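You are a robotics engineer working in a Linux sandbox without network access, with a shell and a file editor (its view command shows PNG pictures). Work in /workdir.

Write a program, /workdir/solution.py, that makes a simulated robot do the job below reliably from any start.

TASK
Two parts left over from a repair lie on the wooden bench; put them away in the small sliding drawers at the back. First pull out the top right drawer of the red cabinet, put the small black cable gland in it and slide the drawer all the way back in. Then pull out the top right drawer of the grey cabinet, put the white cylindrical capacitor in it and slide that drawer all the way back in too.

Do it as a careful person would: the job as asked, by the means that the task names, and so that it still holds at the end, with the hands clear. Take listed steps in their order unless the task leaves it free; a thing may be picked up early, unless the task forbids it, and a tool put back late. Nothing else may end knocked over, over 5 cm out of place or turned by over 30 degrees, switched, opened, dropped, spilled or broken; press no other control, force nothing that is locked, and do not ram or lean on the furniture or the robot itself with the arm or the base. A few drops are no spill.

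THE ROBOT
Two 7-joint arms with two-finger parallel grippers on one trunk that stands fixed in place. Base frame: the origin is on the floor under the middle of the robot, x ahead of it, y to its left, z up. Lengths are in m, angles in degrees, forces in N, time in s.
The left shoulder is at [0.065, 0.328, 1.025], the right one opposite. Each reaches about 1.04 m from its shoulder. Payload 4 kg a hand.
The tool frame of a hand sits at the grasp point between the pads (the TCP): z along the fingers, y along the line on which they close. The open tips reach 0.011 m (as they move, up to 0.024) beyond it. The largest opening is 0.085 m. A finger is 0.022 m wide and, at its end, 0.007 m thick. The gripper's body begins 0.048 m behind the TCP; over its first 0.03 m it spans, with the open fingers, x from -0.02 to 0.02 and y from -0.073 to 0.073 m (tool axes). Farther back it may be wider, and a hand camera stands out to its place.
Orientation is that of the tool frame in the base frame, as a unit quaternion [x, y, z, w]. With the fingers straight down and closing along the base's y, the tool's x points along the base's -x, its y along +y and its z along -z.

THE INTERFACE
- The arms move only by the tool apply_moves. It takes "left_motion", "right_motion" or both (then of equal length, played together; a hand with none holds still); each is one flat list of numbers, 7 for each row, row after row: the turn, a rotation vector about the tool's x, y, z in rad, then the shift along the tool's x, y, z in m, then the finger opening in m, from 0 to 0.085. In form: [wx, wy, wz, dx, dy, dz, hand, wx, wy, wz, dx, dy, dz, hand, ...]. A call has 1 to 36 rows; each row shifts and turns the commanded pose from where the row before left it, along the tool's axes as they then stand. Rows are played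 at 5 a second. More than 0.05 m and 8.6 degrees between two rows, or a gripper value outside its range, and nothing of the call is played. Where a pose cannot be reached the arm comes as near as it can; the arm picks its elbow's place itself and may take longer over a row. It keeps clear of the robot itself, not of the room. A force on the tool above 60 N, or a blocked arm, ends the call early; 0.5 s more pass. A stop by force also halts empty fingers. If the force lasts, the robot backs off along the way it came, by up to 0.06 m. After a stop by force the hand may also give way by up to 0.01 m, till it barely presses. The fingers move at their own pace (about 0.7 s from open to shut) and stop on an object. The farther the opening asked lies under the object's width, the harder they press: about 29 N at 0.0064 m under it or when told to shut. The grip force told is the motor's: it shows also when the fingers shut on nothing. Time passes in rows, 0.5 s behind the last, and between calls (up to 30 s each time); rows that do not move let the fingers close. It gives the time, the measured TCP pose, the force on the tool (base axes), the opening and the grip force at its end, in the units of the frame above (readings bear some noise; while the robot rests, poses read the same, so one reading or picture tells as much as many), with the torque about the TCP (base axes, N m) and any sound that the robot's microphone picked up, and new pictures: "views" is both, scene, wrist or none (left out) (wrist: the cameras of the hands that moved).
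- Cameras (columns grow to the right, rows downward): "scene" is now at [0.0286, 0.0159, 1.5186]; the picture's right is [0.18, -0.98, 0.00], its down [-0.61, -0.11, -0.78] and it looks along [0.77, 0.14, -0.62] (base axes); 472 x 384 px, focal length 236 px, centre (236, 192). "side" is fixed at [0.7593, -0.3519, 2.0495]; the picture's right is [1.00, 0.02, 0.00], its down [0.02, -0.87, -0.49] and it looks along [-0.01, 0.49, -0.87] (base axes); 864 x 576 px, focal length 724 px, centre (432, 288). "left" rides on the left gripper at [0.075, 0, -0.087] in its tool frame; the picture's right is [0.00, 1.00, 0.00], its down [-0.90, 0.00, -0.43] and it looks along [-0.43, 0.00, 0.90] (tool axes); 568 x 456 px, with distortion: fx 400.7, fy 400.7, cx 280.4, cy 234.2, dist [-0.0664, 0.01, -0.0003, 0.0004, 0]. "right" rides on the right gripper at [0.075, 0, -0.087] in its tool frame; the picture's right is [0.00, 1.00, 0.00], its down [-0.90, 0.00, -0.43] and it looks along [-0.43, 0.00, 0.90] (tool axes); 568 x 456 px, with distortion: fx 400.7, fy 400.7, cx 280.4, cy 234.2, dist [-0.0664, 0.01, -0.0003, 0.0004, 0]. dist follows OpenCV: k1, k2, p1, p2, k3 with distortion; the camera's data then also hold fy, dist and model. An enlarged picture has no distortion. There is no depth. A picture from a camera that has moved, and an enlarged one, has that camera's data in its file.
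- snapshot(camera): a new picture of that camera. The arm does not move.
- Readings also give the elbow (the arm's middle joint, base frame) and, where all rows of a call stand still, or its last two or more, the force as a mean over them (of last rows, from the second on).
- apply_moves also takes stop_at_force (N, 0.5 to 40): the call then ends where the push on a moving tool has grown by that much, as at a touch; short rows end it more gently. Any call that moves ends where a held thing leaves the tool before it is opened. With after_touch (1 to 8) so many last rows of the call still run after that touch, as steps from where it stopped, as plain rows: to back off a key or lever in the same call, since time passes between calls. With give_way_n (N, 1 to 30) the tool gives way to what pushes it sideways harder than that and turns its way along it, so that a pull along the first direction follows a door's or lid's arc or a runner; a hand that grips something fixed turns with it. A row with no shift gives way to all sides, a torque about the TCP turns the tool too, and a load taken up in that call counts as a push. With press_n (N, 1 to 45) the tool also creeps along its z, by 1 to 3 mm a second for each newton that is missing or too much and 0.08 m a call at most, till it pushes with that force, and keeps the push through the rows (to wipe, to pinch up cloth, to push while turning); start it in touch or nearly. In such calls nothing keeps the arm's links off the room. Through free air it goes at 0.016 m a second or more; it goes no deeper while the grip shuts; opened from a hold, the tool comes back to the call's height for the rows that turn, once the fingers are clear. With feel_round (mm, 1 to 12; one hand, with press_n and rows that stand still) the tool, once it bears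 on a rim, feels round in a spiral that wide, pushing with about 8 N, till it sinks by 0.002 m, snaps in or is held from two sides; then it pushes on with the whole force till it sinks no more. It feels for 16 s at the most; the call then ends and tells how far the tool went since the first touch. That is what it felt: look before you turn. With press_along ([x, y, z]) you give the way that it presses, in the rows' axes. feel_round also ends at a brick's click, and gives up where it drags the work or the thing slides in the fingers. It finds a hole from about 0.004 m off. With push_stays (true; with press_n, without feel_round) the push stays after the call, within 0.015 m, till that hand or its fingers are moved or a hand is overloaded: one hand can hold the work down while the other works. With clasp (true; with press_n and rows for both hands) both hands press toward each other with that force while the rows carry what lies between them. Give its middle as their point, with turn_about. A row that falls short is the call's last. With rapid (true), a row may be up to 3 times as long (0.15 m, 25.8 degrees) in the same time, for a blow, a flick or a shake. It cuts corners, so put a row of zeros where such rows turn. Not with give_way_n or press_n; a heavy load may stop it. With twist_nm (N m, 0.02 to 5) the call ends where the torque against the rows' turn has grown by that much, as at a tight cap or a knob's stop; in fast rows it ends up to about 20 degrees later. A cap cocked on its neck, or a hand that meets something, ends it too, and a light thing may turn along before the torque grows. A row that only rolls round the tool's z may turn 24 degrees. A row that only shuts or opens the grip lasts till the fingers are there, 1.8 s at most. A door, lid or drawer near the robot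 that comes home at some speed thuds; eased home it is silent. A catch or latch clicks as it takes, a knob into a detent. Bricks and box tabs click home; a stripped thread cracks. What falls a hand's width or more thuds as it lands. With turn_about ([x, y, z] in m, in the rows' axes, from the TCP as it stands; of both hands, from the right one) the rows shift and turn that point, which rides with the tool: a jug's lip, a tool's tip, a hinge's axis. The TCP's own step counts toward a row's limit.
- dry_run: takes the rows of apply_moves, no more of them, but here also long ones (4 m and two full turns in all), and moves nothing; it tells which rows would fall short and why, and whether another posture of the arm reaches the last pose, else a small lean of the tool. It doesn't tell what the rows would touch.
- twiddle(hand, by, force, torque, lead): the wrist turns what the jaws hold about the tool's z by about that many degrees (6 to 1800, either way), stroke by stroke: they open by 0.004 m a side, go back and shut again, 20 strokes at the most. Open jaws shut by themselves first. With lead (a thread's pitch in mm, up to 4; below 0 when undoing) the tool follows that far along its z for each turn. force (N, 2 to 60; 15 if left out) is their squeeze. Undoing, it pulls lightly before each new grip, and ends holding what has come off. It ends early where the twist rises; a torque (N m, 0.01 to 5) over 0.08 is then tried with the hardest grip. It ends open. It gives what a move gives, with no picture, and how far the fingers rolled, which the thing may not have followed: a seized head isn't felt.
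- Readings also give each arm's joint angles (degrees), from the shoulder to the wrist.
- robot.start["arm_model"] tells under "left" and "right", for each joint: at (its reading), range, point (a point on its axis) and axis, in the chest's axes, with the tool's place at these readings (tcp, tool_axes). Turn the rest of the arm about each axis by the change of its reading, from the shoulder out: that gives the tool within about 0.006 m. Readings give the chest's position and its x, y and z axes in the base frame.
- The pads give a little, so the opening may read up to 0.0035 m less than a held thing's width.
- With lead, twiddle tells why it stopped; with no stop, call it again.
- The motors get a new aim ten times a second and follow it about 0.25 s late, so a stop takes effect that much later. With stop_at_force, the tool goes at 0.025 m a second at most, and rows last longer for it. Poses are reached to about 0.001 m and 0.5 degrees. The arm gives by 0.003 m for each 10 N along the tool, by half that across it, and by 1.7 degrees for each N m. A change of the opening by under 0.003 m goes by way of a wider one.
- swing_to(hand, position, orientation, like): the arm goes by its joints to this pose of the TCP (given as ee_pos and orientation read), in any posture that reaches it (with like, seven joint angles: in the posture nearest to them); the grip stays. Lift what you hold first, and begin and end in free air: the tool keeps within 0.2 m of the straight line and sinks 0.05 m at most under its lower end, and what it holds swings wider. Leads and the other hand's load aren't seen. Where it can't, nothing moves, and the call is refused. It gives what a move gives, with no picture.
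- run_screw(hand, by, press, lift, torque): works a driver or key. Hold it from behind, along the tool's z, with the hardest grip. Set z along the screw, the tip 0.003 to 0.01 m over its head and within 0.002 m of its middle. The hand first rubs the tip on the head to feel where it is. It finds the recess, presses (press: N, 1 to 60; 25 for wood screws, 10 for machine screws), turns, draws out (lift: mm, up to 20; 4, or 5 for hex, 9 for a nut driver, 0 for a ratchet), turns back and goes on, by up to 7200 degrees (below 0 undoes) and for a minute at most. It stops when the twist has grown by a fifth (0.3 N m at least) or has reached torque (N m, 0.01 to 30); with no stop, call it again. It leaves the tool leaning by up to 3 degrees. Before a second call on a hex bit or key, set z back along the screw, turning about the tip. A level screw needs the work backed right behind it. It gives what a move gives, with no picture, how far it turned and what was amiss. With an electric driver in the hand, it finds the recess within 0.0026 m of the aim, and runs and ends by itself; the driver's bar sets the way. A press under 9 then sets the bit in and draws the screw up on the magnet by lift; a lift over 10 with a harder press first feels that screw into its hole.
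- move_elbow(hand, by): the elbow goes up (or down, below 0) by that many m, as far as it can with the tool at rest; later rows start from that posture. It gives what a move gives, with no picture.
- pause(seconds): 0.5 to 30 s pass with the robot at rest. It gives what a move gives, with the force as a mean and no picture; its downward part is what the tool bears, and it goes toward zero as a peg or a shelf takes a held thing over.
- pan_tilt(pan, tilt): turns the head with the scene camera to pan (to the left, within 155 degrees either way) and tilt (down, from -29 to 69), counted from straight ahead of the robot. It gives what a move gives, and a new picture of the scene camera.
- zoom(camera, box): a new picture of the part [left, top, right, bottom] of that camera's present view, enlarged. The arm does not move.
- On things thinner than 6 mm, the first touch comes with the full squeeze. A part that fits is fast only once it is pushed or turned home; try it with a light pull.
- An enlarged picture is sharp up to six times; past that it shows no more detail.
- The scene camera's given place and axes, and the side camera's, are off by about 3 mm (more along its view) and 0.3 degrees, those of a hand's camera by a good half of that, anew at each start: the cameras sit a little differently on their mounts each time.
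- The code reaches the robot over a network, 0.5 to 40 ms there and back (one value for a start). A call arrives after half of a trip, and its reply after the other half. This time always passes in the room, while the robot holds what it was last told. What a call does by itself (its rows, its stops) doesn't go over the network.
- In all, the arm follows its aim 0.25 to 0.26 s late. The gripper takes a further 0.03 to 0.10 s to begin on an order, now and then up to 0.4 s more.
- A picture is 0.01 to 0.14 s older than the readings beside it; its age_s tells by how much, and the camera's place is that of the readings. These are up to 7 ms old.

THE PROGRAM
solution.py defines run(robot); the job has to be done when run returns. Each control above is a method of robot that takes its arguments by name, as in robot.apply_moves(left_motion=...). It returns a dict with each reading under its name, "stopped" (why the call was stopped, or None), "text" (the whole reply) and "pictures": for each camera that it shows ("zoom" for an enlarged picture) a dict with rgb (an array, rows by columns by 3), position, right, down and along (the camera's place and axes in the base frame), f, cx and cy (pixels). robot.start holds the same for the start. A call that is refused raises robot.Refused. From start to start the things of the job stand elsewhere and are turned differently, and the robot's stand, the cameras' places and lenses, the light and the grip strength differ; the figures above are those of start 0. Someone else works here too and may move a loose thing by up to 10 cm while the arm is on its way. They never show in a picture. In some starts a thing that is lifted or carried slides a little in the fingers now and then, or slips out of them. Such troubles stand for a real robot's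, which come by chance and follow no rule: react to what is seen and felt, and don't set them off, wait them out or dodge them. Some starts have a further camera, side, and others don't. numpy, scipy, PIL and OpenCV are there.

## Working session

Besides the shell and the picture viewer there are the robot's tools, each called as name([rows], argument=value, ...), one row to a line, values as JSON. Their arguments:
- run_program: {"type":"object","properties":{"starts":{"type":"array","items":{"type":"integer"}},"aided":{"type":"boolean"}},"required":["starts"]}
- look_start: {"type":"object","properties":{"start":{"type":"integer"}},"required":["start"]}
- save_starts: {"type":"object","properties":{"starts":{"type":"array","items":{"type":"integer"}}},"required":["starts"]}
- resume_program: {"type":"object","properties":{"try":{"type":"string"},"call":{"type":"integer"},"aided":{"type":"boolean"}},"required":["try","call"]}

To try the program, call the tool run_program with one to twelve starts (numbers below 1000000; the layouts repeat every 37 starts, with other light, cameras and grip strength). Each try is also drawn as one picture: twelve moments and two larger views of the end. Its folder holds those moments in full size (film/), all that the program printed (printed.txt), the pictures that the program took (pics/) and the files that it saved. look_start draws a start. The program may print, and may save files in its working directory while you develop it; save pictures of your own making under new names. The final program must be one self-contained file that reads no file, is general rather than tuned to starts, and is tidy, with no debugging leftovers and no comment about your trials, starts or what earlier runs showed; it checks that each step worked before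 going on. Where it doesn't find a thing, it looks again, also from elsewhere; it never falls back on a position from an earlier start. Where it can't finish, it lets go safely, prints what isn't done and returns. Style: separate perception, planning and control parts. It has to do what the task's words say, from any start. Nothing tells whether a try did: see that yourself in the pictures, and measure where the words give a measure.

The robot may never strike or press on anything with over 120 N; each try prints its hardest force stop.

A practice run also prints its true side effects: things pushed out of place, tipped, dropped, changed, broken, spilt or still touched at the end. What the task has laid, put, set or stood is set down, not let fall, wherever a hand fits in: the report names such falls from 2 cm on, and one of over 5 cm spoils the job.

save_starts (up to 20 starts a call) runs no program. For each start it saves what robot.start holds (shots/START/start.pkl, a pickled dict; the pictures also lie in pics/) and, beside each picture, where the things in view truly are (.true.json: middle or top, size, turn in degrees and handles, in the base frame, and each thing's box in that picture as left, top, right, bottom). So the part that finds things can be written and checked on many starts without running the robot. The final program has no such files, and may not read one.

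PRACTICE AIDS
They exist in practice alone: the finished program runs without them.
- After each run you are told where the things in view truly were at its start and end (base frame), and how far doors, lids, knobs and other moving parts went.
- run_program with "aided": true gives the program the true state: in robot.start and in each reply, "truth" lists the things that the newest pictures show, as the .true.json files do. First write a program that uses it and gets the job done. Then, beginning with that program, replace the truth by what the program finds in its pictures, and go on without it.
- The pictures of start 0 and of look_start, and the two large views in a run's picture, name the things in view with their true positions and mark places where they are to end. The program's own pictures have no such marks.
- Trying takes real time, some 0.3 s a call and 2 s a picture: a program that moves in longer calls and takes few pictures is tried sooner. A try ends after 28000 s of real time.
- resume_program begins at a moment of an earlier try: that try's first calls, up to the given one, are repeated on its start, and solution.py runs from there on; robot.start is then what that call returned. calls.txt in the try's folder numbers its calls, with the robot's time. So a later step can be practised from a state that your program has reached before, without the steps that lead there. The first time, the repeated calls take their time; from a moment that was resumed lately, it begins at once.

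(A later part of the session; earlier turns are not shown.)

View /tmp/s.png

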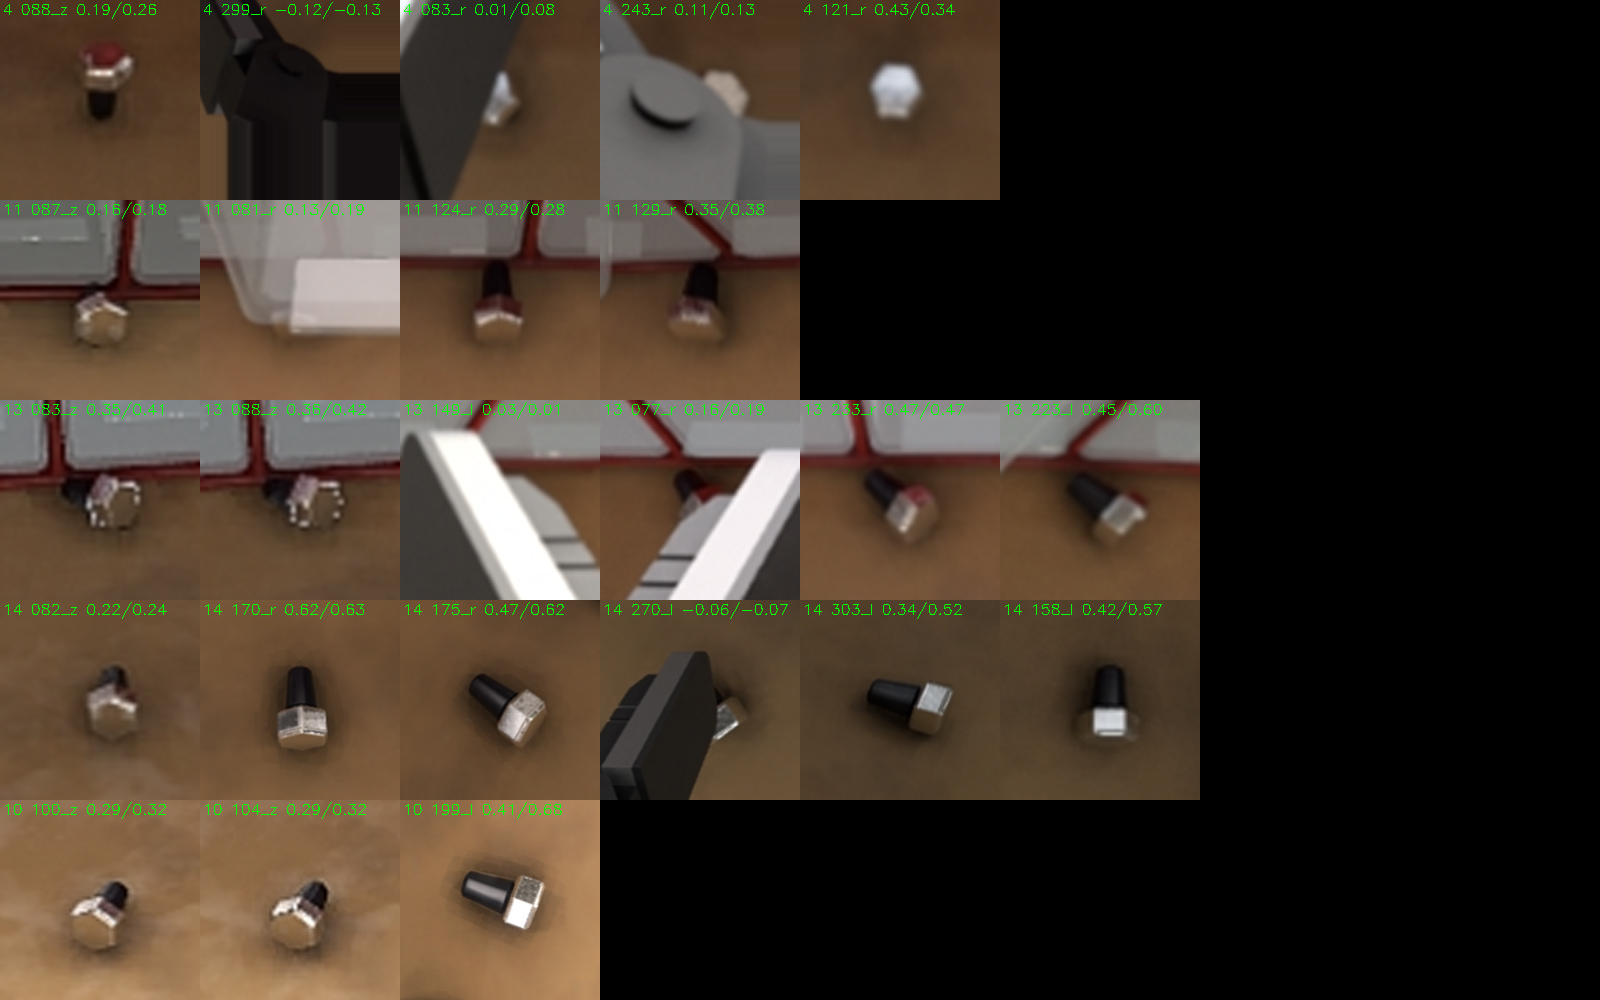

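```bash
cd /workdir; ls; ls dev; wc -l dev/*.py | tail -40; cat dev/build.sh; cat dev/0_head.py dev/1a_picture.py
```

```text
__pycache__
data
dev
pics
runs
shots
solution.py
start0
tab.py
0_head.py
1a_picture.py
1b_cabinets.py
1c_bench.py
1d_eyes.py
2_plan.py
3_control.py
aided.py
build.sh
cam.py
drop.py
ds.py
e1.py
e2.py
e3.py
ed.py
lib0.py
sheet.py
survey_only.py
t1.py
t10.py
t11.py
t12.py
t13.py
t14.py
t15.py
t16.py
t2.py
t3.py
t4.py
t5.py
t6.py
t7.py
t8.py
t9.py
tplan.py
tr.sh
trace.py
   157 dev/0_head.py
    66 dev/1a_picture.py
    98 dev/1b_cabinets.py
   165 dev/1c_bench.py
    70 dev/1d_eyes.py
   467 dev/2_plan.py
   506 dev/3_control.py
    36 dev/aided.py
    20 dev/cam.py
    20 dev/drop.py
    20 dev/ds.py
    15 dev/e1.py
    30 dev/e2.py
    18 dev/e3.py
     6 dev/ed.py
    47 dev/lib0.py
    13 dev/sheet.py
     9 dev/survey_only.py
    14 dev/t1.py
    14 dev/t10.py
    18 dev/t11.py
     8 dev/t12.py
    38 dev/t13.py
    19 dev/t14.py
     8 dev/t15.py
    23 dev/t16.py
    10 dev/t2.py
    20 dev/t3.py
    14 dev/t4.py
    16 dev/t5.py
     9 dev/t6.py
     8 dev/t7.py
    11 dev/t8.py
    14 dev/t9.py
    44 dev/tplan.py
    66 dev/trace.py
  2117 total
#!/bin/bash
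cd /workdir/dev; cat 0_head.py 1a_picture.py 1b_cabinets.py 1c_bench.py 1d_eyes.py 2_plan.py 3_control.py "$@" > ../solution.py; python3 -m py_compile ../solution.py && python3 -m pyflakes ../solution.py 2>/dev/null; wc -l ../solution.py
"""Puts a cable gland and a capacitor away in the top right drawers of two small-parts cabinets.

Lengths are in metres, angles in degrees, forces in newtons; places are in the robot's base frame.
The file has four parts: the things' shapes, perception, planning and control.
"""
from contextlib import suppress
from dataclasses import dataclass, replace
from itertools import cycle, product

import cv2
import numpy as np
from scipy import ndimage
from scipy.optimize import minimize
from scipy.spatial.transform import Rotation

# ======================================================================================
# Shapes of the things and of the hand
# ======================================================================================

UP = np.array([0.0, 0.0, 1.0])
SIDES = ("left", "right")

# A cabinet holds 4 x 4 drawers. Heights count from the bench, depths from the cabinet's front.
CABINET_WIDTH, CABINET_HEIGHT, CABINET_DEPTH = 0.40, 0.30, 0.16
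COLUMN_PITCH, ROW_PITCH = 0.097, 0.073
FRONT_WIDTH, FRONT_BOTTOM, FRONT_TOP, FRONT_RECESS = 0.087, 0.010, 0.075, 0.002
FRONT_SHADOW = 0.006        # where the dark line under a front begins, seen from above
TOP_DRAWER_FLOOR = 0.231
# A drawer. Heights count from its floor.
DRAWER_TRAVEL, DRAWER_WIDTH, DRAWER_RIM = 0.125, 0.083, 0.060
TAB_HEIGHT, TAB_WIDTH, TAB_LENGTH = 0.032, 0.056, 0.020

FINGER_HALF_WIDTH = 0.011
FULL_OPENING = 0.085
# Balls that cover the wrist and the half-open hand: x, y, z in the tool frame, and radius.
HAND_BALLS = np.array(
    [[0, 0, z, 0.050] for z in (-0.26, -0.21, -0.16)]
    + [[0, 0, -0.105, 0.042], [0.085, 0, -0.095, 0.026], [-0.040, 0, -0.095, 0.028]]
    + [[x, s * y, z, r] for s in (-1, 1) for x, y, z, r in (
        (0.060, 0.025, -0.150, 0.028), (0, 0.052, -0.072, 0.026),
        (0, 0.048, -0.032, 0.024), (0, 0.038, 0.005, 0.014))])


class Trouble(Exception):
    """A step did not work out."""


def heading(azimuth):
    a = np.radians(azimuth)
    return np.array([np.cos(a), np.sin(a), 0.0])


def azimuth_of(vector):
    return float(np.degrees(np.arctan2(vector[1], vector[0])))


def unit(vectors):
    return vectors / np.maximum(np.linalg.norm(vectors, axis=-1, keepdims=True), 1e-9)


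def tool_axes(azimuth, tilt):
    """The tool's axes with the fingers tilted from straight down toward azimuth, camera ahead."""
    ahead, t = heading(azimuth), np.radians(tilt)
    x, z = ahead * np.cos(t) + UP * np.sin(t), ahead * np.sin(t) - UP * np.cos(t)
    return np.column_stack([x, np.cross(z, x), z])


def tip_reach(opening):
    """How far the finger tips stand beyond the TCP at this opening."""
    return float(np.sqrt(0.0575 ** 2 - (opening / 2 - 0.0055) ** 2) - 0.033)


@dataclass(frozen=True)
class Frame:
    """An upright frame on a cabinet's front: x into the cabinet, y to the left, z up."""
    origin: np.ndarray
    yaw: float

    @property
    def axes(self):
        return np.array([heading(self.yaw), heading(self.yaw + 90), UP])

    def place(self, local):
        return self.origin + np.asarray(local, float) @ self.axes

    def local(self, place):
        return (np.asarray(place, float) - self.origin) @ self.axes.T

    def moved(self, shift, turn=0.0):
        return Frame(self.place(shift), self.yaw + turn)


@dataclass(frozen=True)
class Part:
    """A round part. Distances count along its axis from its foot."""
    name: str
    dark: bool              # the tone of its last piece
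    pieces: tuple           # each from a (distance, radius) to another
    middle: float           # its centre of mass
    dip: float              # how its axis slopes down when it lies
    hold_standing: float    # where the pads take it when it stands
    holds_lying: tuple      # and where they may take it when it lies
    widths: tuple           # least and greatest opening at which it is properly held
    must_lie: bool          # too tall to stand in a drawer

    @property
    def radius(self):
        return self.pieces[0][0][1]

    @property
    def length(self):
        return self.pieces[-1][1][0]

    def standing_at(self, spot):
        return Sighting(self, np.array(spot), UP)

    def lying_at(self, spot, azimuth):
        dip = np.radians(self.dip)
        axis = heading(azimuth) * np.cos(dip) - UP * np.sin(dip)
        height = self.pieces[-1][1][1] + (self.length - self.middle) * np.sin(dip)
        return Sighting(self, spot + height * UP - self.middle * axis, axis)


GLAND = Part("cable gland", dark=True, pieces=(((0, 0.0113), (0.009, 0.0113)), ((0.009, 0.0073), (0.034, 0.0053))),
             middle=0.013, dip=12, hold_standing=0.025, holds_lying=(0.006,), widths=(0.008, 0.026), must_lie=False)
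CAPACITOR = Part("capacitor", dark=False, pieces=(((0, 0.0148), (0.054, 0.0148)),),
                 middle=0.027, dip=0, hold_standing=0.041, holds_lying=(0.014, 0.027, 0.040),
                 widths=(0.024, 0.034), must_lie=True)


@dataclass(frozen=True)
class Sighting:
    """Where a part is: the middle of its foot, and the direction of its axis from there."""
    part: Part
    foot: np.ndarray
    axis: np.ndarray
    match: float = 1.0

    @property
    def standing(self):
        return self.axis[2] > 0.7

    @property
    def centre(self):
        return self.along(self.part.middle)

    def along(self, distance):
        return self.foot + self.axis * distance

    def outline(self):
        """Points on the rims of the part's pieces, one piece after the other."""
        first = unit(np.cross(self.axis, [0.6, 0.5, 0.62]))
        turn = np.linspace(0, 2 * np.pi, 20, endpoint=False)[:, None]
        ring = np.cos(turn) * first + np.sin(turn) * np.cross(self.axis, first)
        return np.vstack([self.along(d) + r * ring for piece in self.part.pieces for d, r in piece])


# ======================================================================================
# Perception
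# ======================================================================================

# The grid on which the bench is mapped, in the frame of the red cabinet.
BENCH_CELL = 0.0125
BENCH_X = np.arange(-0.75, 0.001, BENCH_CELL)
BENCH_Y = np.arange(-1.2, 1.201, BENCH_CELL)
TALLEST_THING = 0.30
# How well an outline has to match a picture to count: of a pale part, and of a dark one.
LEAST_MATCH = (0.64, 0.43)


class Picture:
    """A picture with its camera. Pixel places count from the middle of the first pixel."""

    def __init__(self, data):
        self.rgb = np.asarray(data["rgb"], np.float32)
        self.height, self.width = self.rgb.shape[:2]
        self.position = np.array(data["position"], float)
        self.axes = np.array([data["right"], data["down"], data["along"]], float)
        self.focal = np.array([data["f"], data.get("fy", data["f"])], float)
        self.centre = np.array([data["cx"], data["cy"]], float) - 0.5
        self.distortion = np.array(data.get("dist", np.zeros(5)), float)

    def project(self, points):
        seen = (np.asarray(points, float) - self.position) @ self.axes.T
        x, y = np.moveaxis(np.clip(seen[..., :2] / np.maximum(seen[..., 2:], 1e-3), -2, 2), -1, 0)
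        k1, k2, p1, p2, k3 = self.distortion
        r2 = x * x + y * y
        gain = 1 + r2 * (k1 + r2 * (k2 + r2 * k3))
        bent = (x * gain + 2 * p1 * x * y + p2 * (r2 + 2 * x * x),
                y * gain + 2 * p2 * x * y + p1 * (r2 + 2 * y * y))
        return np.stack(bent, -1) * self.focal + self.centre

    def ray(self, pixels):
        flat = (np.asarray(pixels, float) - self.centre) / self.focal
        straight = cv2.undistortPoints(flat.reshape(-1, 1, 2), np.eye(3), self.distortion).reshape(flat.shape)
        return unit(straight @ self.axes[:2] + self.axes[2])

    def at_height(self, pixels, height):
        ray = self.ray(pixels)
        return self.position + ray * (height - self.position[2]) / np.minimum(ray[..., 2:], -0.05)

    def scale(self, point):
        """Pixels for each metre at this point."""
        return self.focal[0] / max((point - self.position) @ self.axes[2], 0.02)

    def shows(self, points, border=1):
        pixels = self.project(points)
        return np.all((pixels >= border) & (pixels < np.subtract([self.width, self.height], border + 1)), -1)

    def sample(self, image, points):
        """The values of an image of this picture's size at a 2-D array of points."""
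        pixels = self.project(points).astype(np.float32)
        return cv2.remap(image, pixels[..., 0], pixels[..., 1], cv2.INTER_LINEAR)

    def box_around(self, pixels, least_width=0):
        """A box of the picture's shape, inside it, that covers these pixels as far as it can."""
        pixels = np.reshape(pixels, (-1, 2))
        size = np.array([self.width, self.height], float)
        box = size * min(max(*(np.ptp(pixels, axis=0) / size), least_width / self.width), 1)
        corner = np.clip((pixels.min(0) + pixels.max(0) - box) / 2, 0, size - box)
        return [int(v) for v in (*corner, *(corner + box))]
```

```bash
cd /workdir; cat dev/1c_bench.py dev/1d_eyes.py
```

```text
def ramp(values, low, high):
    return np.clip((values - low) / (high - low), 0, 1)


def smooth(image, sigma):
    """A wide Gaussian blur, made on a smaller copy."""
    shrink = min(4 / sigma, 1)
    small = cv2.resize(image, None, fx=shrink, fy=shrink, interpolation=cv2.INTER_AREA)
    return cv2.resize(cv2.GaussianBlur(small, (0, 0), sigma * shrink), image.shape[1::-1])


def silhouettes(pixels, count, shape):
    """A mask for each of count convex pieces, whose points come one piece after the other."""
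    masks = np.zeros((count, *shape), np.uint8)
    for mask, piece in zip(masks, np.split(pixels, count)):
        hull = cv2.convexHull(np.round(16 * piece).astype(np.int32))
        cv2.fillConvexPoly(mask, hull, 255, cv2.LINE_AA, shift=4)
    return masks / np.float32(255)


def overlap(first, second):
    return float(np.minimum(first, second).sum() / (np.maximum(first, second).sum() + 1e-6))


def best_of(sightings):
    """The best of these sightings, or None. Where the outline leaves it open, a part is taken to stand."""
    return max(filter(None, sightings), key=lambda seen: seen.match + 0.12 * seen.standing, default=None)


class BenchView:
    """A picture of the bench, in which things show by how they differ from the wood round them."""

    def __init__(self, picture, row):
        self.picture, self.row, self.level = picture, row, row.origin[2]
        self.scale = picture.scale(picture.at_height(picture.centre, self.level))
        logs = np.log(cv2.GaussianBlur(picture.rgb, (0, 0), 0.7) + 6)
        light, warmth = logs[..., 0], logs[..., 0] - logs[..., 2]
        woody = (warmth > 0.25) & (logs[..., 1] > logs[..., 2])
        if woody.mean() < 0.02:
            woody[:] = True
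        woody &= (warmth > 0.6 * np.median(warmth[woody])) & (light > np.median(light[woody]) - 0.6)
        weight = woody.astype(np.float32) + 1e-4
        wood_light, wood_warmth = (
            (smooth(weight * layer, 0.03 * self.scale) + 0.01 * np.average(layer, weights=weight))
            / (smooth(weight, 0.03 * self.scale) + 0.01) for layer in (light, warmth))
        self.dark = ramp(wood_light - light, 0.45, 0.95)
        colourless = ramp(1 - warmth / np.maximum(wood_warmth, 0.2), 0.2, 0.55)
        self.black, self.pale = colourless * self.dark, colourless * ramp(light - wood_light, -0.6, -0.3)
        self.other = np.max([self.dark, colourless, ramp(warmth - wood_warmth, 0.35, 0.55)], 0)
        pixels = grid_points(range(picture.height), range(picture.width))[..., ::-1]
        self.before_cabinets = np.float32(row.local(picture.at_height(pixels, self.level))[..., 0] < -0.006)

    def tone(self, part):
        return self.black if part.dark else self.pale

    def spots(self, part):
        """The places on the bench of the patches that are most like the part in size and tone."""
        radius = part.pieces[-1][0][1] * self.scale
        response = (smooth(self.tone(part) * self.before_cabinets, 0.6 * radius)
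                    - 1.5 * smooth(self.other * self.before_cabinets, 3 * radius))
        peaks = np.argwhere((response == ndimage.maximum_filter(response, int(4 * radius) + 1)) & (response > 0.05))
        peaks = sorted(peaks, key=lambda peak: -response[tuple(peak)])
        spots = [self.picture.at_height(peak[::-1], self.level + part.middle) - part.middle * UP for peak in peaks]
        return [spot for spot in spots if BENCH_X[0] < self.row.local(spot)[0] < 0]

    def crowding(self, seen):
        """The share of the ring round a sighting that is dark, as it is round a piece of a larger thing."""
        radii = (0.5 * seen.part.length + np.linspace(0.008, 0.03, 8))[:, None, None]
        turn = np.linspace(0, 2 * np.pi, 60, endpoint=False)[:, None]
        right, down, _ = self.picture.axes
        ring = seen.along(seen.part.length / 2) + radii * (np.cos(turn) * right + np.sin(turn) * down)
        return float(self.picture.sample(self.dark * self.before_cabinets, ring).mean())

    def fit(self, part, spot):
        """The part standing and the part lying, each laid on the picture near this spot."""
        middle = spot + part.middle * UP
        half = int(self.picture.scale(middle) * (0.5 * part.length + 0.014))
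        centre = np.round(self.picture.project(middle))
        other, tone, counts = (cv2.getRectSubPix(layer, (2 * half + 1,) * 2, tuple(centre))
                               for layer in (self.other, self.tone(part), self.before_cabinets))
        near = counts * (np.hypot(*np.ogrid[-half:half + 1, -half:half + 1]) <= half)

        def match(seen):
            masks = silhouettes(self.picture.project(seen.outline()) - centre + half, len(part.pieces), other.shape)
            masks *= 0.3 + 0.7 * counts
            likeness = (overlap(other * near, masks.max(0)) + overlap(tone * near, masks[-1])) / 2
            return likeness * (1 - 0.7 * np.average(other, weights=near * (1 - masks.max(0)) + 1e-6))

        def standing(change):
            return part.standing_at(spot + [*change, 0])

        def lying(change):
            return part.lying_at(spot + [*change[:2], 0], change[2])

        fits = []
        for pose, spans, guesses in ((standing, [0.012, 0.012], 20), (lying, [0.012, 0.012, 180], 120)):
            change, score = best_fit(lambda change: match(pose(change)), np.array(spans), guesses)
            fits.append(replace(pose(change), match=score - self.crowding(pose(change))))
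        return fits

    def find(self, part, false_leads):
        """The best sighting of the part away from these places, or None."""
        spots = [spot for spot in self.spots(part) if all(np.hypot(*(spot - lead)[:2]) > 0.025 for lead in false_leads)]
        fits = [seen for spot in spots[:3] for seen in self.fit(part, spot)]
        fits = [seen for seen in fits if self.picture.shows(seen.outline()).all()]
        return best_of(seen for seen in fits if seen.match > LEAST_MATCH[part.dark])

    def covered_by(self, balls):
        """The mask of the pixels that these balls hide."""
        mask = np.zeros(self.other.shape, bool)
        sphere = unit(grid_points(*[(-1, -0.4, 0.4, 1)] * 3).reshape(-1, 3))
        for centre, radius in balls:
            if (centre - self.picture.position) @ self.picture.axes[2] > 0.05:
                mask |= silhouettes(self.picture.project(centre + (radius + 0.015) * sphere), 1, mask.shape)[0] > 0
        return mask

    def large_things(self, within):
        """The mask of the things that are larger than the parts. Stains and glare have no dark in them."""
        size = int(0.06 * self.scale) | 1
        things = cv2.morphologyEx(((self.other > 0.6) & within).astype(np.uint8), cv2.MORPH_CLOSE,
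                                  cv2.getStructuringElement(cv2.MORPH_ELLIPSE, (size, size)))
        labels, count = ndimage.label(things)
        solid = ndimage.sum(self.dark, labels, np.arange(count + 1)) > (0.03 * self.scale) ** 2
        return (things > 0) & solid[labels]

    def columns(self, mask, cells):
        """How high a column on each cell stays within a mask. It may have gaps, as bare metal mirrors the wood."""
        tops = np.zeros(cells.shape[:2])
        for height in np.arange(0.005, TALLEST_THING, BENCH_CELL):
            filled = self.picture.sample(np.float32(mask), cells + height * UP) > 0.5
            tops[filled & (height < np.where(tops > 0, tops + 0.15, 0.03))] = height + BENCH_CELL
        return tops

    def heights(self, arm_balls):
        """The least and the greatest height that things may have on each cell of the bench.

        The two differ where a cell is out of view or behind an arm.
        """
        picture, arms = self.picture, self.covered_by(arm_balls)
        cells = self.row.place(grid_points(BENCH_X, BENCH_Y, [0])[:, :, 0])
        wood, visible = (picture.sample(np.float32(mask & ~arms), cells) > 0.5 for mask in (self.other < 0.5, True))
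        on_bench = BENCH_X > BENCH_X[np.argmax(wood.sum(1) > 0.4 * visible.sum(1) + 5)] + 0.03
        near_view = cells[on_bench][picture.shows(cells[on_bench], -100)]
        if len(near_view) < 100:
            raise Trouble("the bench is not in view")
        top = silhouettes(picture.project(near_view), 1, arms.shape)[0] > 0.5
        things = self.large_things(top & ~arms)
        least, greatest = (self.columns(mask, cells) for mask in (things, things | arms & top))
        greatest[~picture.shows(cells, 2) & on_bench[:, None]] = TALLEST_THING
        return least, greatest


def new_area_in_drawer(before, after, drawer):
    """How much of an open drawer's floor differs between two pictures from nearly the same place."""
    cell = 0.001
    inside = grid_points(np.arange(0.006 - DRAWER_TRAVEL, 0.035, cell),
                         np.arange(-DRAWER_WIDTH / 2, DRAWER_WIDTH / 2, cell), [0.012])[:, :, 0]
    old, new = (picture.sample(np.log(cv2.GaussianBlur(picture.rgb, (0, 0), 1.5) + 10), drawer.place(inside))
                for picture in (before, after))
    new -= np.median(new - old, (0, 1))
    play = np.ones((5, 5))
    change = np.maximum(new - cv2.dilate(old, play), cv2.erode(old, play) - new).max(-1)
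    return ndimage.binary_opening(change > 0.08, np.ones((4, 4))).sum() * cell ** 2


class Eyes:
    """Aims the cameras, and finds the things in their pictures."""

    def __init__(self, body):
        self.body = body
        self.first_pan = body.readings["head pan, tilt"][0]
        self.head = Picture(body.readings["pictures"]["scene"]).position
        self.false_leads = []       # places where a closer look showed no part

    def face(self, point):
        sight = unit(point - self.head)
        return self.body.turn_head(azimuth_of(sight), -np.degrees(np.arcsin(sight[2])))

    def close_up(self, points, least_width=0):
        wide = self.face(points.mean(0))
        return self.body.zoom("scene", wide.box_around(wide.project(points), least_width))

    def find_red_cabinet(self):
        for turn in (0, -40, 40, -90, 90):
            wide = self.body.turn_head(self.first_pan + turn, 36)
            for patch in red_patches(wide):
                view = CabinetView(self.body.zoom("scene", wide.box_around(patch, 0.8 * wide.focal[0])))
                match, cabinet = view.search(wide.ray(patch))
                if match > 0.45:
                    cabinet = view.refine(cabinet)
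                    red, green, _ = view.frame_shade(cabinet)
                    if red > 1.4 * green:
                        return cabinet
        raise Trouble("the red cabinet is not in sight")

    def find_grey_cabinet(self, red):
        """Goes through the cabinets in line with the red one for that with a light, colourless frame."""
        for slot in (1, -1, 2, -2):
            guess = red.moved((0, slot * (CABINET_WIDTH + 0.05), 0))
            view = CabinetView(self.close_up(guess.place(grid_points([0], (-0.3, 0.3), (-0.03, 0.33)).reshape(-1, 3))))
            match, cabinet = view.slide(guess, 0.12, 0.02)
            if match > 0.33:
                cabinet = view.refine(cabinet)
                shade = view.frame_shade(cabinet)
                if shade.min() > 0.38 and shade.max() < min(1.25 * shade.min(), 0.96):
                    return cabinet
        raise Trouble("the grey cabinet is not in sight")

    def check_cabinet(self, side, cabinet):
        """The cabinet's frame, as a hand's camera sees it from close by."""
        view = CabinetView(self.body.look(side))
        match, cabinet = max((view.slide(cabinet.moved((depth, 0, 0)), 0.028, 0.024)
                              for depth in np.linspace(-0.036, 0.036, 13)), key=lambda found: found[0])
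        if match < 0.2:
            raise Trouble("the cabinet is not where it was seen")
        return view.refine(cabinet)

    def find_parts(self, wide, row, parts, places):
        """Looks for the parts in enlarged pieces of the head's present view that cover these places."""
        size = np.array([wide.width, wide.height]) / 3
        corners = grid_points(*[np.linspace(0, 2, 13)] * 2).reshape(-1, 2) * size
        pixels = wide.project(places[wide.shows(places, 8)])
        covers = np.all(np.abs(pixels - corners[:, None] - size / 2) < size / 2 - 8, -1)
        found = dict.fromkeys(parts)
        while covers.sum(1).max() > 3:
            best = covers.sum(1).argmax()
            view = BenchView(self.body.zoom("scene", wide.box_around(corners[best] + size / 2, size[0])), row)
            found = {part: best_of([seen, view.find(part, self.false_leads)]) for part, seen in found.items()}
            covers = covers[:, ~covers[best]]
        return {part: seen for part, seen in found.items() if seen}

    def find_from_hand(self, side, row, part):
        return BenchView(self.body.look(side), row).find(part, self.false_leads)
```

```bash
cd /workdir; cat dev/2_plan.py
```

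```text
# ======================================================================================
# Planning
# ======================================================================================

TAB_TILT = 60                       # of the hand when it looks at a drawer and pulls it
STATION = (-0.18, 0.0, 0.12)        # where the hand waits before a drawer, in the drawer's frame
ABOVE_DRAWER = 0.145                # height of the TCP over the floor before it goes in
HOVER = 0.075                       # height over a grasp from which the hand looks at the part
PATH_MARGIN = 0.04
PLACE_TILTS = (35, 40, 45, 50, 55, 60, 65)
PICK_TILTS = (-15, -5, 5, 15, 25, 35, 45, 55)
TOPPLING_LEAN = 38                  # a tall part let go at this lean comes to lie


def turns(axis, degrees):
    return Rotation.from_rotvec(np.radians(degrees)[:, None] * axis).as_matrix()


class Kinematics:
    """One arm as a chain of shoulder, elbow and wrist. Postures are rows of 7 joint angles."""

    # The elbow's swivel from its highest place, and the signs of the shoulder's and wrist's bends.
    BRANCHES = np.array(list(product(np.arange(-60, 61, 12.0), (1, -1), (1, -1))))

    def __init__(self, model, chest_position, chest_axes):
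        to_base = np.array(chest_axes, float)
        self.limits = np.array(model["range"], float)
        self.points = np.array(model["point"]) @ to_base + chest_position
        self.axes = np.array(model["axis"]) @ to_base
        self.tcp = np.array(model["tcp"]) @ to_base + chest_position
        self.tool = (np.array(model["tool_axes"]) @ to_base).T
        points, axes, tcp, tool = self.chain(-np.array([model["at"]], float))
        self.points, self.axes, self.tcp, self.tool = points[0], unit(axes[0]), tcp[0], tool[0]
        self.straight = self.tool[:, 2]
        along = (np.vstack([self.points[[1, 3, 5]], self.tcp]) - self.points[0]) @ self.straight
        self.shoulder = self.points[0] + along[0] * self.straight
        self.upper, self.fore, self.hand = np.diff(along)
        self.hand_balls = HAND_BALLS

    def carry(self, held):
        """Counts a part, given in the tool frame, as a piece of the hand; None empties the hand."""
        load = [[*held.along(t * held.part.length), held.part.radius] for t in (0.1, 0.9)] if held else []
        self.hand_balls = np.vstack([HAND_BALLS, *load])

    def chain(self, postures):
        """The joints' points and axes, the TCP and the tool's axes for each posture."""
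        turn = np.tile(np.eye(3), (len(postures), 1, 1))
        shift = np.zeros((len(postures), 3))
        points, axes = [], []
        for point, axis, angles in zip(self.points, self.axes, postures.T):
            points.append(turn @ point + shift)
            axes.append(turn @ axis)
            turn = turn @ turns(unit(axis), angles)
            shift = points[-1] - turn @ point
        return np.stack(points, 1), np.stack(axes, 1), turn @ self.tcp + shift, turn @ self.tool

    def balls(self, postures):
        """Centres and radii of balls that cover the arm: 3 + 5 on its links, then the hand's."""
        points, _, tcp, tool = self.chain(np.atleast_2d(postures))
        shoulder, elbow, wrist = points[:, 1], points[:, 3], points[:, 5]
        links = [shoulder + t * (elbow - shoulder) for t in (0.4, 0.6, 0.8)]
        links += [elbow + t * (wrist - elbow) for t in (0, 0.25, 0.5, 0.75, 1)]
        hand = tcp[:, None] + np.einsum("nij,kj->nki", tool, self.hand_balls[:, :3])
        radii = np.r_[0.06, 0.065, 0.07, 0.075, 0.065, 0.055, 0.055, 0.06, self.hand_balls[:, 3]]
        return np.concatenate([np.stack(links, 1), hand], 1), radii

    def stretch(self, position, axes):
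        """The distance from shoulder to wrist as a share of the greatest."""
        wrist = position - self.hand * axes[:, 2]
        return np.linalg.norm(wrist - self.shoulder) / (self.upper + self.fore)

    def solve(self, position, axes):
        """Postures for a tool pose, one for each row of BRANCHES."""
        wrists = np.tile(position - self.hand * axes[:, 2], (len(self.BRANCHES), 1))
        rough = self.solve_without_offsets(wrists, axes)
        return self.solve_without_offsets(wrists + position - self.chain(rough)[2], axes)

    def solve_without_offsets(self, wrists, axes):
        swivel, shoulder_sign, wrist_sign = self.BRANCHES.T
        line = wrists - self.shoulder
        span, way = np.linalg.norm(line, axis=1, keepdims=True), unit(line)
        cos = np.clip((self.upper ** 2 + span ** 2 - self.fore ** 2) / (2 * self.upper * span), -1, 1)
        outward = np.einsum("nij,nj->ni", turns(way, swivel), unit(UP - way * way[:, 2:]))
        upper = cos * way + np.sqrt(1 - cos ** 2) * outward
        aims = (upper, unit(line - self.upper * upper), np.tile(axes[:, 2], (len(line), 1)))
        frame, angles = np.tile(np.eye(3), (len(line), 1, 1)), []
        for joint, aim, sign in zip((0, 2, 4), aims, (shoulder_sign, np.ones(len(line)), wrist_sign)):
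            local = np.einsum("nji,nj->ni", frame, aim)
            bend = sign[:, None] * np.cross(self.axes[joint + 1], self.straight)
            roll = self.angle(bend, local, self.axes[joint])
            pitch = sign * np.degrees(np.arccos(np.clip(local @ self.straight, -1, 1)))
            frame = frame @ turns(self.axes[joint], roll) @ turns(self.axes[joint + 1], pitch)
            angles += [roll, pitch]
        local = np.einsum("nji,j->ni", frame, axes[:, 0])
        return np.column_stack(angles + [self.angle(self.tool[:, 0], local, self.axes[6])])

    @staticmethod
    def angle(start, end, axis):
        return np.degrees(np.arctan2(np.cross(start, end) @ axis, np.sum(start * end, -1)))

    def slack(self, postures):
        """How far each posture keeps from the joints' ends."""
        return np.minimum(postures - self.limits[:, 0], self.limits[:, 1] - postures).min(-1)


def box_distance(points, low, high):
    beyond = np.maximum(np.subtract(low, points), np.subtract(points, high))
    return np.linalg.norm(np.maximum(beyond, 0), axis=-1) + np.minimum(beyond.max(-1), 0)


class Room:
    """What the arms have to keep clear of."""

    def __init__(self, level):
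        self.level = level          # the hand and forearm stay above this height
        self.row = None             # a frame at the foot of the cabinets' front, as the head sees it
        self.front = None           # the same, as well as it is known
        self.open_drawers = {}
        self.heights = np.full((len(BENCH_X), len(BENCH_Y)), TALLEST_THING)
        self.clutter = None
        self.parts = {}

    def set_front(self, front):
        self.front, self.level = front, front.origin[2]

    def cells(self):
        return self.row.place(grid_points(BENCH_X, BENCH_Y, [0])[:, :, 0])

    def narrow_down(self, least, greatest, shoulders):
        """Takes in new bounds on the heights of the things on the bench."""
        self.heights = np.clip(self.heights, least, greatest)
        for shoulder in shoulders:
            beside = np.linalg.norm((self.cells() - shoulder)[..., :2], axis=-1) < 0.19
            self.heights[beside] = least[beside]
        free = np.arange(0, 0.5, BENCH_CELL) >= ndimage.grey_opening(self.heights, (2, 2))[:, :, None]
        self.clutter = ndimage.distance_transform_edt(free) * BENCH_CELL - BENCH_CELL / 2

    def to_things(self, points, ignored=None):
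        """Distances from points to the loose things."""
        distance = np.full(points.shape[:-1], 1.0)
        if self.clutter is not None:
            cells = (self.row.local(points) - [BENCH_X[0], BENCH_Y[0], 0]) / BENCH_CELL
            distance = ndimage.map_coordinates(self.clutter, np.moveaxis(cells, -1, 0), order=1, cval=1.0)
        for part, seen in self.parts.items():
            if part is not ignored:
                for spot in np.linspace(0.2, 0.9, 3) * part.length:
                    gap = np.linalg.norm(points - seen.along(spot), axis=-1) - part.radius
                    distance = np.minimum(distance, gap)
        return distance

    def to_furniture(self, points):
        """Distances from points to the cabinets, the wall behind them and any open drawer."""
        if self.front is None:
            return np.full(points.shape[:-1], 1.0)
        local = self.front.local(points)
        tabs = box_distance(local, (-TAB_LENGTH, -5, FRONT_BOTTOM + TAB_HEIGHT), (5, 5, CABINET_HEIGHT))
        fronts = box_distance(local, (0, -5, -5), (5, 5, CABINET_HEIGHT))
        distance = np.min([tabs, fronts, CABINET_DEPTH - local[..., 0]], 0)
        for drawer in self.open_drawers.values():
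            low = (-DRAWER_TRAVEL - TAB_LENGTH, -FRONT_WIDTH / 2, 0)
            high = (0, FRONT_WIDTH / 2, DRAWER_RIM)
            distance = np.minimum(distance, box_distance(drawer.local(points), low, high))
        return distance


@dataclass(frozen=True)
class Grasp:
    side: str
    position: np.ndarray
    azimuth: float
    tilt: float
    held: Sighting          # the part in the tool frame
    widths: tuple           # least and greatest opening at which it is properly held
    slanted: bool = False   # the hand comes in along its fingers, not from above
    posture: np.ndarray = None

    @property
    def axes(self):
        return tool_axes(self.azimuth, self.tilt)

    @property
    def opening(self):
        """Of the fingers on their way down."""
        return min(self.widths[1] + 0.03, FULL_OPENING)

    @property
    def part_in_room(self):
        return replace(self.held, foot=self.position + self.axes @ self.held.foot, axis=self.axes @ self.held.axis)

    def fits(self, gap):
        return self.widths[0] < gap < self.widths[1]

    def short_by(self, distance):
        return self.position + distance * (-self.axes[:, 2] if self.slanted else UP)

    def poses(self):
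        return [(self.short_by(HOVER), self.axes), (self.position, self.axes)]


@dataclass(frozen=True)
class Release:
    """How a held part goes into a drawer: the hand's tilt and the TCP in the drawer's frame."""
    tilt: float
    spot: np.ndarray
    fall: float

    def poses(self, drawer):
        axes = tool_axes(drawer.yaw, self.tilt)
        above = (self.spot[0] - 0.025, 0, ABOVE_DRAWER)
        return [(drawer.place(above), axes), (drawer.place(self.spot), axes)]


def drawer_poses(drawer):
    """The station before a drawer, and the two ends of the pull."""
    axes = tool_axes(drawer.yaw, TAB_TILT)
    spots = (STATION, (STATION[0], 0, TAB_HEIGHT), (-0.02, 0, TAB_HEIGHT))
    return [(drawer.place(spot), axes) for spot in spots]


def grasp_at(side, seen, azimuth, tilt, hold, skew=0):
    """The grasp that closes the pads' lowest corner on the part's axis, at hold from its foot.

    With skew, the hand comes turned by that much more, and the closing fingers turn the part along.
    """
    part, axes = seen.part, tool_axes(azimuth, tilt)
    by_its_ends = abs(seen.axis @ axes[:, 1]) > 0.7
    widths = (part.length - 0.008, part.length + 0.012) if by_its_ends else part.widths
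    pad = np.array([-0.006 * np.clip(tilt / 30, -1, 1), 0, tip_reach(widths[1]) - (0.006 if seen.standing else 0.007)])
    held = replace(seen, foot=pad - hold * seen.axis @ axes, axis=seen.axis @ axes)
    return Grasp(side, seen.along(hold) - tool_axes(azimuth + skew, tilt) @ pad, azimuth + skew, tilt, held, widths)


def adjusted(grasp, expected, seen):
    """The grasp carried over to a newer sighting of its part, or None if the two differ too much."""
    turn = 0.0 if seen.standing else (azimuth_of(seen.axis) - azimuth_of(expected.axis) + 180) % 360 - 180
    if seen.standing != expected.standing or np.linalg.norm(seen.centre - expected.centre) > 0.02 or abs(turn) > 20:
        return None
    position = Frame(seen.centre, turn).place(grasp.position - expected.centre)
    return replace(grasp, position=position, azimuth=grasp.azimuth + turn)


def release_for(held, tilt):
    """Where to let go of a held part at this tilt, or None if it would not come to rest well.

    The finger linkage is wider than the drawer, so its rim limits how deep the hand goes.
    """
    part, axes = held.part, tool_axes(0, tilt)
    hung = replace(held, foot=axes @ held.foot, axis=axes @ held.axis)
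    outline = hung.outline()
    lean = np.degrees(np.arccos(abs(hung.axis[2])))
    if abs(held.axis[1]) > 0.7 or part.must_lie and lean < TOPPLING_LEAN:
        return None
    height = max(0.0535 + (tilt - 45) * 0.00042, -outline[:, 2].min())
    depth = min(-0.060, -0.022 - outline[:, 0].max())
    if depth < -0.080 or depth + outline[:, 0].min() < 0.015 - DRAWER_TRAVEL:
        return None
    resting = part.middle if lean < 25 and hung.axis[2] > 0 else part.radius
    return Release(tilt, np.array([depth, 0, height]), height + hung.centre[2] - resting)


class Planner:
    """Chooses hands, grasps, postures and paths that keep clear of the room and the robot."""

    def __init__(self, start, room):
        self.room = room
        self.chest = np.array(start["chest position"])
        self.arms = {side: Kinematics(start["arm_model"][side], self.chest, start["chest axes"])
                     for side in SIDES}
        self.postures = {side: np.array(start[side + "_joint angles"]) for side in SIDES}

    def clearance(self, side, postures, part=None, working=False, alone=False):
        """The arm's least distance from anything but the part that it goes for, for each posture.

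        A working hand is meant to touch: the bench if it goes for a part, else a drawer.
        With alone, the other arm is left out.
        """
        centres, radii = self.arms[side].balls(postures)
        to_furniture, to_bench = self.room.to_furniture(centres), centres[..., 2] - self.room.level
        to_bench[:, :3] = 1
        if working:
            (to_bench if part else to_furniture)[:, 8:] = 1
        to_mast = box_distance(centres - self.chest, (-0.10, -0.07, -1), (0.07, 0.07, 0.56))
        distance = np.min([self.room.to_things(centres, part), to_furniture, to_bench, to_mast], 0)
        to_upper_arm = np.linalg.norm(centres[:, 7:, None] - centres[:, None, :2], axis=-1).min(-1)
        to_bases = [box_distance(centres[:, 7:] - arm.shoulder, -UP, 0 * UP) for arm in self.arms.values()]
        distance[:, 7:] = np.minimum(distance[:, 7:], np.min([to_upper_arm, *to_bases], 0) - 0.055)
        if not alone:
            other = SIDES[1 - SIDES.index(side)]
            their_centres, their_radii = self.arms[other].balls(self.postures[other])
            to_other = np.linalg.norm(centres[:, :, None] - their_centres[0], axis=-1) - their_radii
            distance = np.minimum(distance, to_other.min(-1))
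        return (distance - radii).min(-1)

    def posture_for(self, side, poses, part=None):
        """The best posture at the first pose from which the hand can go on through the others.

        Returns its cost and the posture, or None.
        """
        arm = self.arms[side]
        stretches = [arm.stretch(*pose) for pose in poses]
        if max(stretches) > 0.982 or min(stretches) < 0.36:
            return None
        postures, swivel = np.stack([arm.solve(*pose) for pose in poses]), arm.BRANCHES[:, 0]
        slack = arm.slack(postures).min(0)
        sweep = np.ptp(postures, axis=0).max(-1)
        usable = (slack > 5) & (sweep < 90)
        if not usable.any():
            return None
        postures, swivel, slack, sweep = postures[:, usable], swivel[usable], slack[usable], sweep[usable]
        clearance = np.min([self.clearance(side, at, part, working=i > 0, alone=True)
                            for i, at in enumerate(postures)], 0)
        cost = (3 * np.clip(1 - clearance / 0.06, 0, None) ** 2 + np.clip(1 - slack / 25, 0, 1)
                + 0.5 * (swivel / 60) ** 2 + (sweep / 90) ** 2
                + 0.5 * np.clip(1 - np.abs(postures[..., 5]).min(0) / 20, 0, 1)
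                + np.linalg.norm(postures[0] - self.postures[side], axis=-1) / 300
                + 10 * max(max(stretches) - 0.93, 0) + 3 * max(0.5 - min(stretches), 0))
        cost[clearance < 0.004] = np.inf
        best = np.argmin(cost)
        return (cost[best], postures[0, best]) if np.isfinite(cost[best]) else None

    def parking(self, side, aside):
        """A pose beside the trunk, high and out of the head's view."""
        azimuth = aside if side == "left" else -aside
        position = self.arms[side].shoulder + 0.60 * heading(azimuth) + 0.25 * UP
        return position, tool_axes(azimuth, 45)

    def arm_balls(self):
        """Centres and radii of balls that cover both arms as they stand."""
        balls = [(arm.shoulder, 0.075) for arm in self.arms.values()]
        for side, arm in self.arms.items():
            centres, radii = arm.balls(self.postures[side])
            balls += zip(centres[0], radii)
        return balls

    def reachable_places(self):
        """Places all over the bench that a hand may get to."""
        places = self.room.cells()[BENCH_X > -0.6][::3, ::3].reshape(-1, 3)
        reach = np.min([np.linalg.norm(places - arm.shoulder, axis=1) for arm in self.arms.values()], 0)
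        return places[reach < 0.95]

    def lookouts(self, side):
        """Poses from which a hand's camera looks straight down on the bench."""
        row = self.room.front
        poses = [(row.place((-0.3, y, 0.42)), tool_axes(row.yaw, 25)) for y in (0.1, -0.25, 0.5)]
        return [pose for pose in poses if self.posture_for(side, [pose])]

    def hand_for(self, drawer):
        """The hand that works this drawer best."""
        options = {side: self.posture_for(side, drawer_poses(drawer)) for side in SIDES}
        options = {side: option[0] + 10 * np.linalg.norm(drawer.origin - self.arms[side].shoulder)
                   for side, option in options.items() if option}
        if not options:
            raise Trouble("neither hand reaches the drawer")
        return min(options, key=options.get)

    @staticmethod
    def grasp_options(side, seen):
        """The plain grasps of a part, in groups that hold it alike."""
        if seen.standing:
            return [[grasp_at(side, seen, azimuth, tilt, seen.part.hold_standing) for azimuth in range(-180, 180, 15)]
                    for tilt in PICK_TILTS]
        return [[grasp_at(side, seen, azimuth_of(seen.axis) + turn, tilt, hold)]
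                for turn, tilt, hold in product((0, 180), PICK_TILTS, seen.part.holds_lying)]

    @staticmethod
    def awkward_grasps(side, seen):
        """Costs and grasps for a part with little room round it."""
        part = seen.part
        if seen.standing:
            ways = [(0, azimuth, part.hold_standing, 0) for azimuth in range(-180, 180, 15)]
        else:
            lengthwise = [(0, turn, hold) for turn in (0, 180) for hold in part.holds_lying]
            crosswise = [(1.5, turn, part.length / 2) for turn in (-90, 90)]
            ways = [(cost + abs(skew) / 40, azimuth_of(seen.axis) + turn, hold, skew)
                    for cost, turn, hold in lengthwise + crosswise for skew in (-36, -18, 0, 18, 36) if cost * abs(skew) < 30]
        return [(1 + cost, replace(grasp_at(side, seen, azimuth, tilt, hold, skew), slanted=True))
                for cost, azimuth, hold, skew in ways for tilt in (15, 35, 55)]

    def ranked(self, grasps, extra_cost):
        """The reachable ones of these grasps with their postures and costs."""
        for grasp in grasps:
            option = self.posture_for(grasp.side, grasp.poses(), grasp.held.part)
            if option:
                yield option[0] + extra_cost, replace(grasp, posture=option[1])

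    def placing_costs(self, side, drawer):
        """The cost of going into the drawer at each tilt that this hand can do it with."""
        costs = {}
        for tilt in PLACE_TILTS:
            option = self.posture_for(side, Release(tilt, np.array([-0.06, 0, 0.055]), 0).poses(drawer))
            if option:
                costs[tilt] = option[0]
        return costs

    @staticmethod
    def best_release(held, costs):
        """The cost and the way of releasing a held part that lets it fall least, or None."""
        releases = [release_for(held, tilt) for tilt in costs]
        options = [(0.5 * costs[r.tilt] + 60 * r.fall + 150 * max(r.fall - 0.018, 0), r)
                   for r in releases if r and r.fall < 0.04]
        return min(options, key=lambda option: option[0], default=None)

    def grasps_for_drawer(self, seen, drawer, preferred):
        """Costs and grasps with which the part can be put into the drawer, the best first."""
        options = []
        for side in SIDES:
            costs = self.placing_costs(side, drawer)
            for alike in self.grasp_options(side, seen):
                release = self.best_release(alike[0].held, costs)
                if release:
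                    options += self.ranked(alike, release[0] + (side != preferred))
        return sorted(options, key=lambda option: option[0])

    def ways_to_set_down(self, grasp, spots):
        """Costs and grasps that have the held part rest on one of these spots, the best first."""
        options = []
        for rank, spot in enumerate(spots):
            turned = [replace(grasp, azimuth=azimuth, slanted=False) for azimuth in range(-180, 180, 30)]
            moved = [replace(way, position=np.append((spot - way.axes @ way.held.centre)[:2], grasp.position[2]))
                     for way in turned]
            options += self.ranked(moved, rank)
        return sorted(options, key=lambda option: option[0])

    def handy_spots(self, drawer):
        """Free spots on the bench before a drawer, the freest first."""
        spots = drawer.place(grid_points((-0.25, -0.33), (-0.1, 0, 0.1, 0.2), [-TOP_DRAWER_FLOOR]).reshape(-1, 3))
        room = self.room.to_things(spots)
        return [spots[i] for i in np.argsort(-np.minimum(room, 0.2), kind="stable") if room[i] > 0.08]

    def grasps_for_moving(self, seen, spots):
        """Costs and grasps with which the part can be moved to one of these spots."""
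        options = []
        for side in SIDES:
            for alike in self.grasp_options(side, seen):
                options += self.ranked(alike, abs(alike[0].tilt - 15) / 30)
            for cost, grasp in self.awkward_grasps(side, seen):
                options += self.ranked([grasp], cost)
        options.sort(key=lambda option: option[0])
        return [option for option in options[:6] if self.ways_to_set_down(option[1], spots)]

    def path(self, side, goal, part=None):
        """Postures that lead from the arm's present one to goal on clear straight stretches."""
        arm, start = self.arms[side], self.postures[side]
        ends = self.clearance(side, np.array([start, goal]), part)

        def clear(corners, margin):
            steps = np.vstack([np.linspace(a, b, int(np.abs(b - a).max() / 3) + 2)
                               for a, b in zip(corners, corners[1:])])
            from_ends = np.abs(steps[:, None] - np.array([start, goal])).max(-1)
            needed = np.minimum(margin, (ends - 0.003 + 0.001 * from_ends).min(-1))
            return np.all(self.clearance(side, steps, part) >= needed)

        random = np.random.default_rng(0)
        routes = [[start, goal]]
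        for shares, spread in product(((0.5,), (0.25,), (0.75,), (0.2, 0.8)), (10, 20, 35)):
            for _ in range(40):
                vias = [start + share * (goal - start) + random.normal(0, spread, 7) for share in shares]
                if arm.slack(np.array(vias)).min() > 5:
                    routes.append([start, *vias, goal])
        routes.sort(key=lambda corners: np.linalg.norm(np.diff(corners, axis=0), axis=1).sum())
        for margin in (PATH_MARGIN, PATH_MARGIN / 2):
            for corners in routes:
                if clear(corners, margin):
                    return corners
        raise Trouble("no clear path for the %s arm" % side)
```

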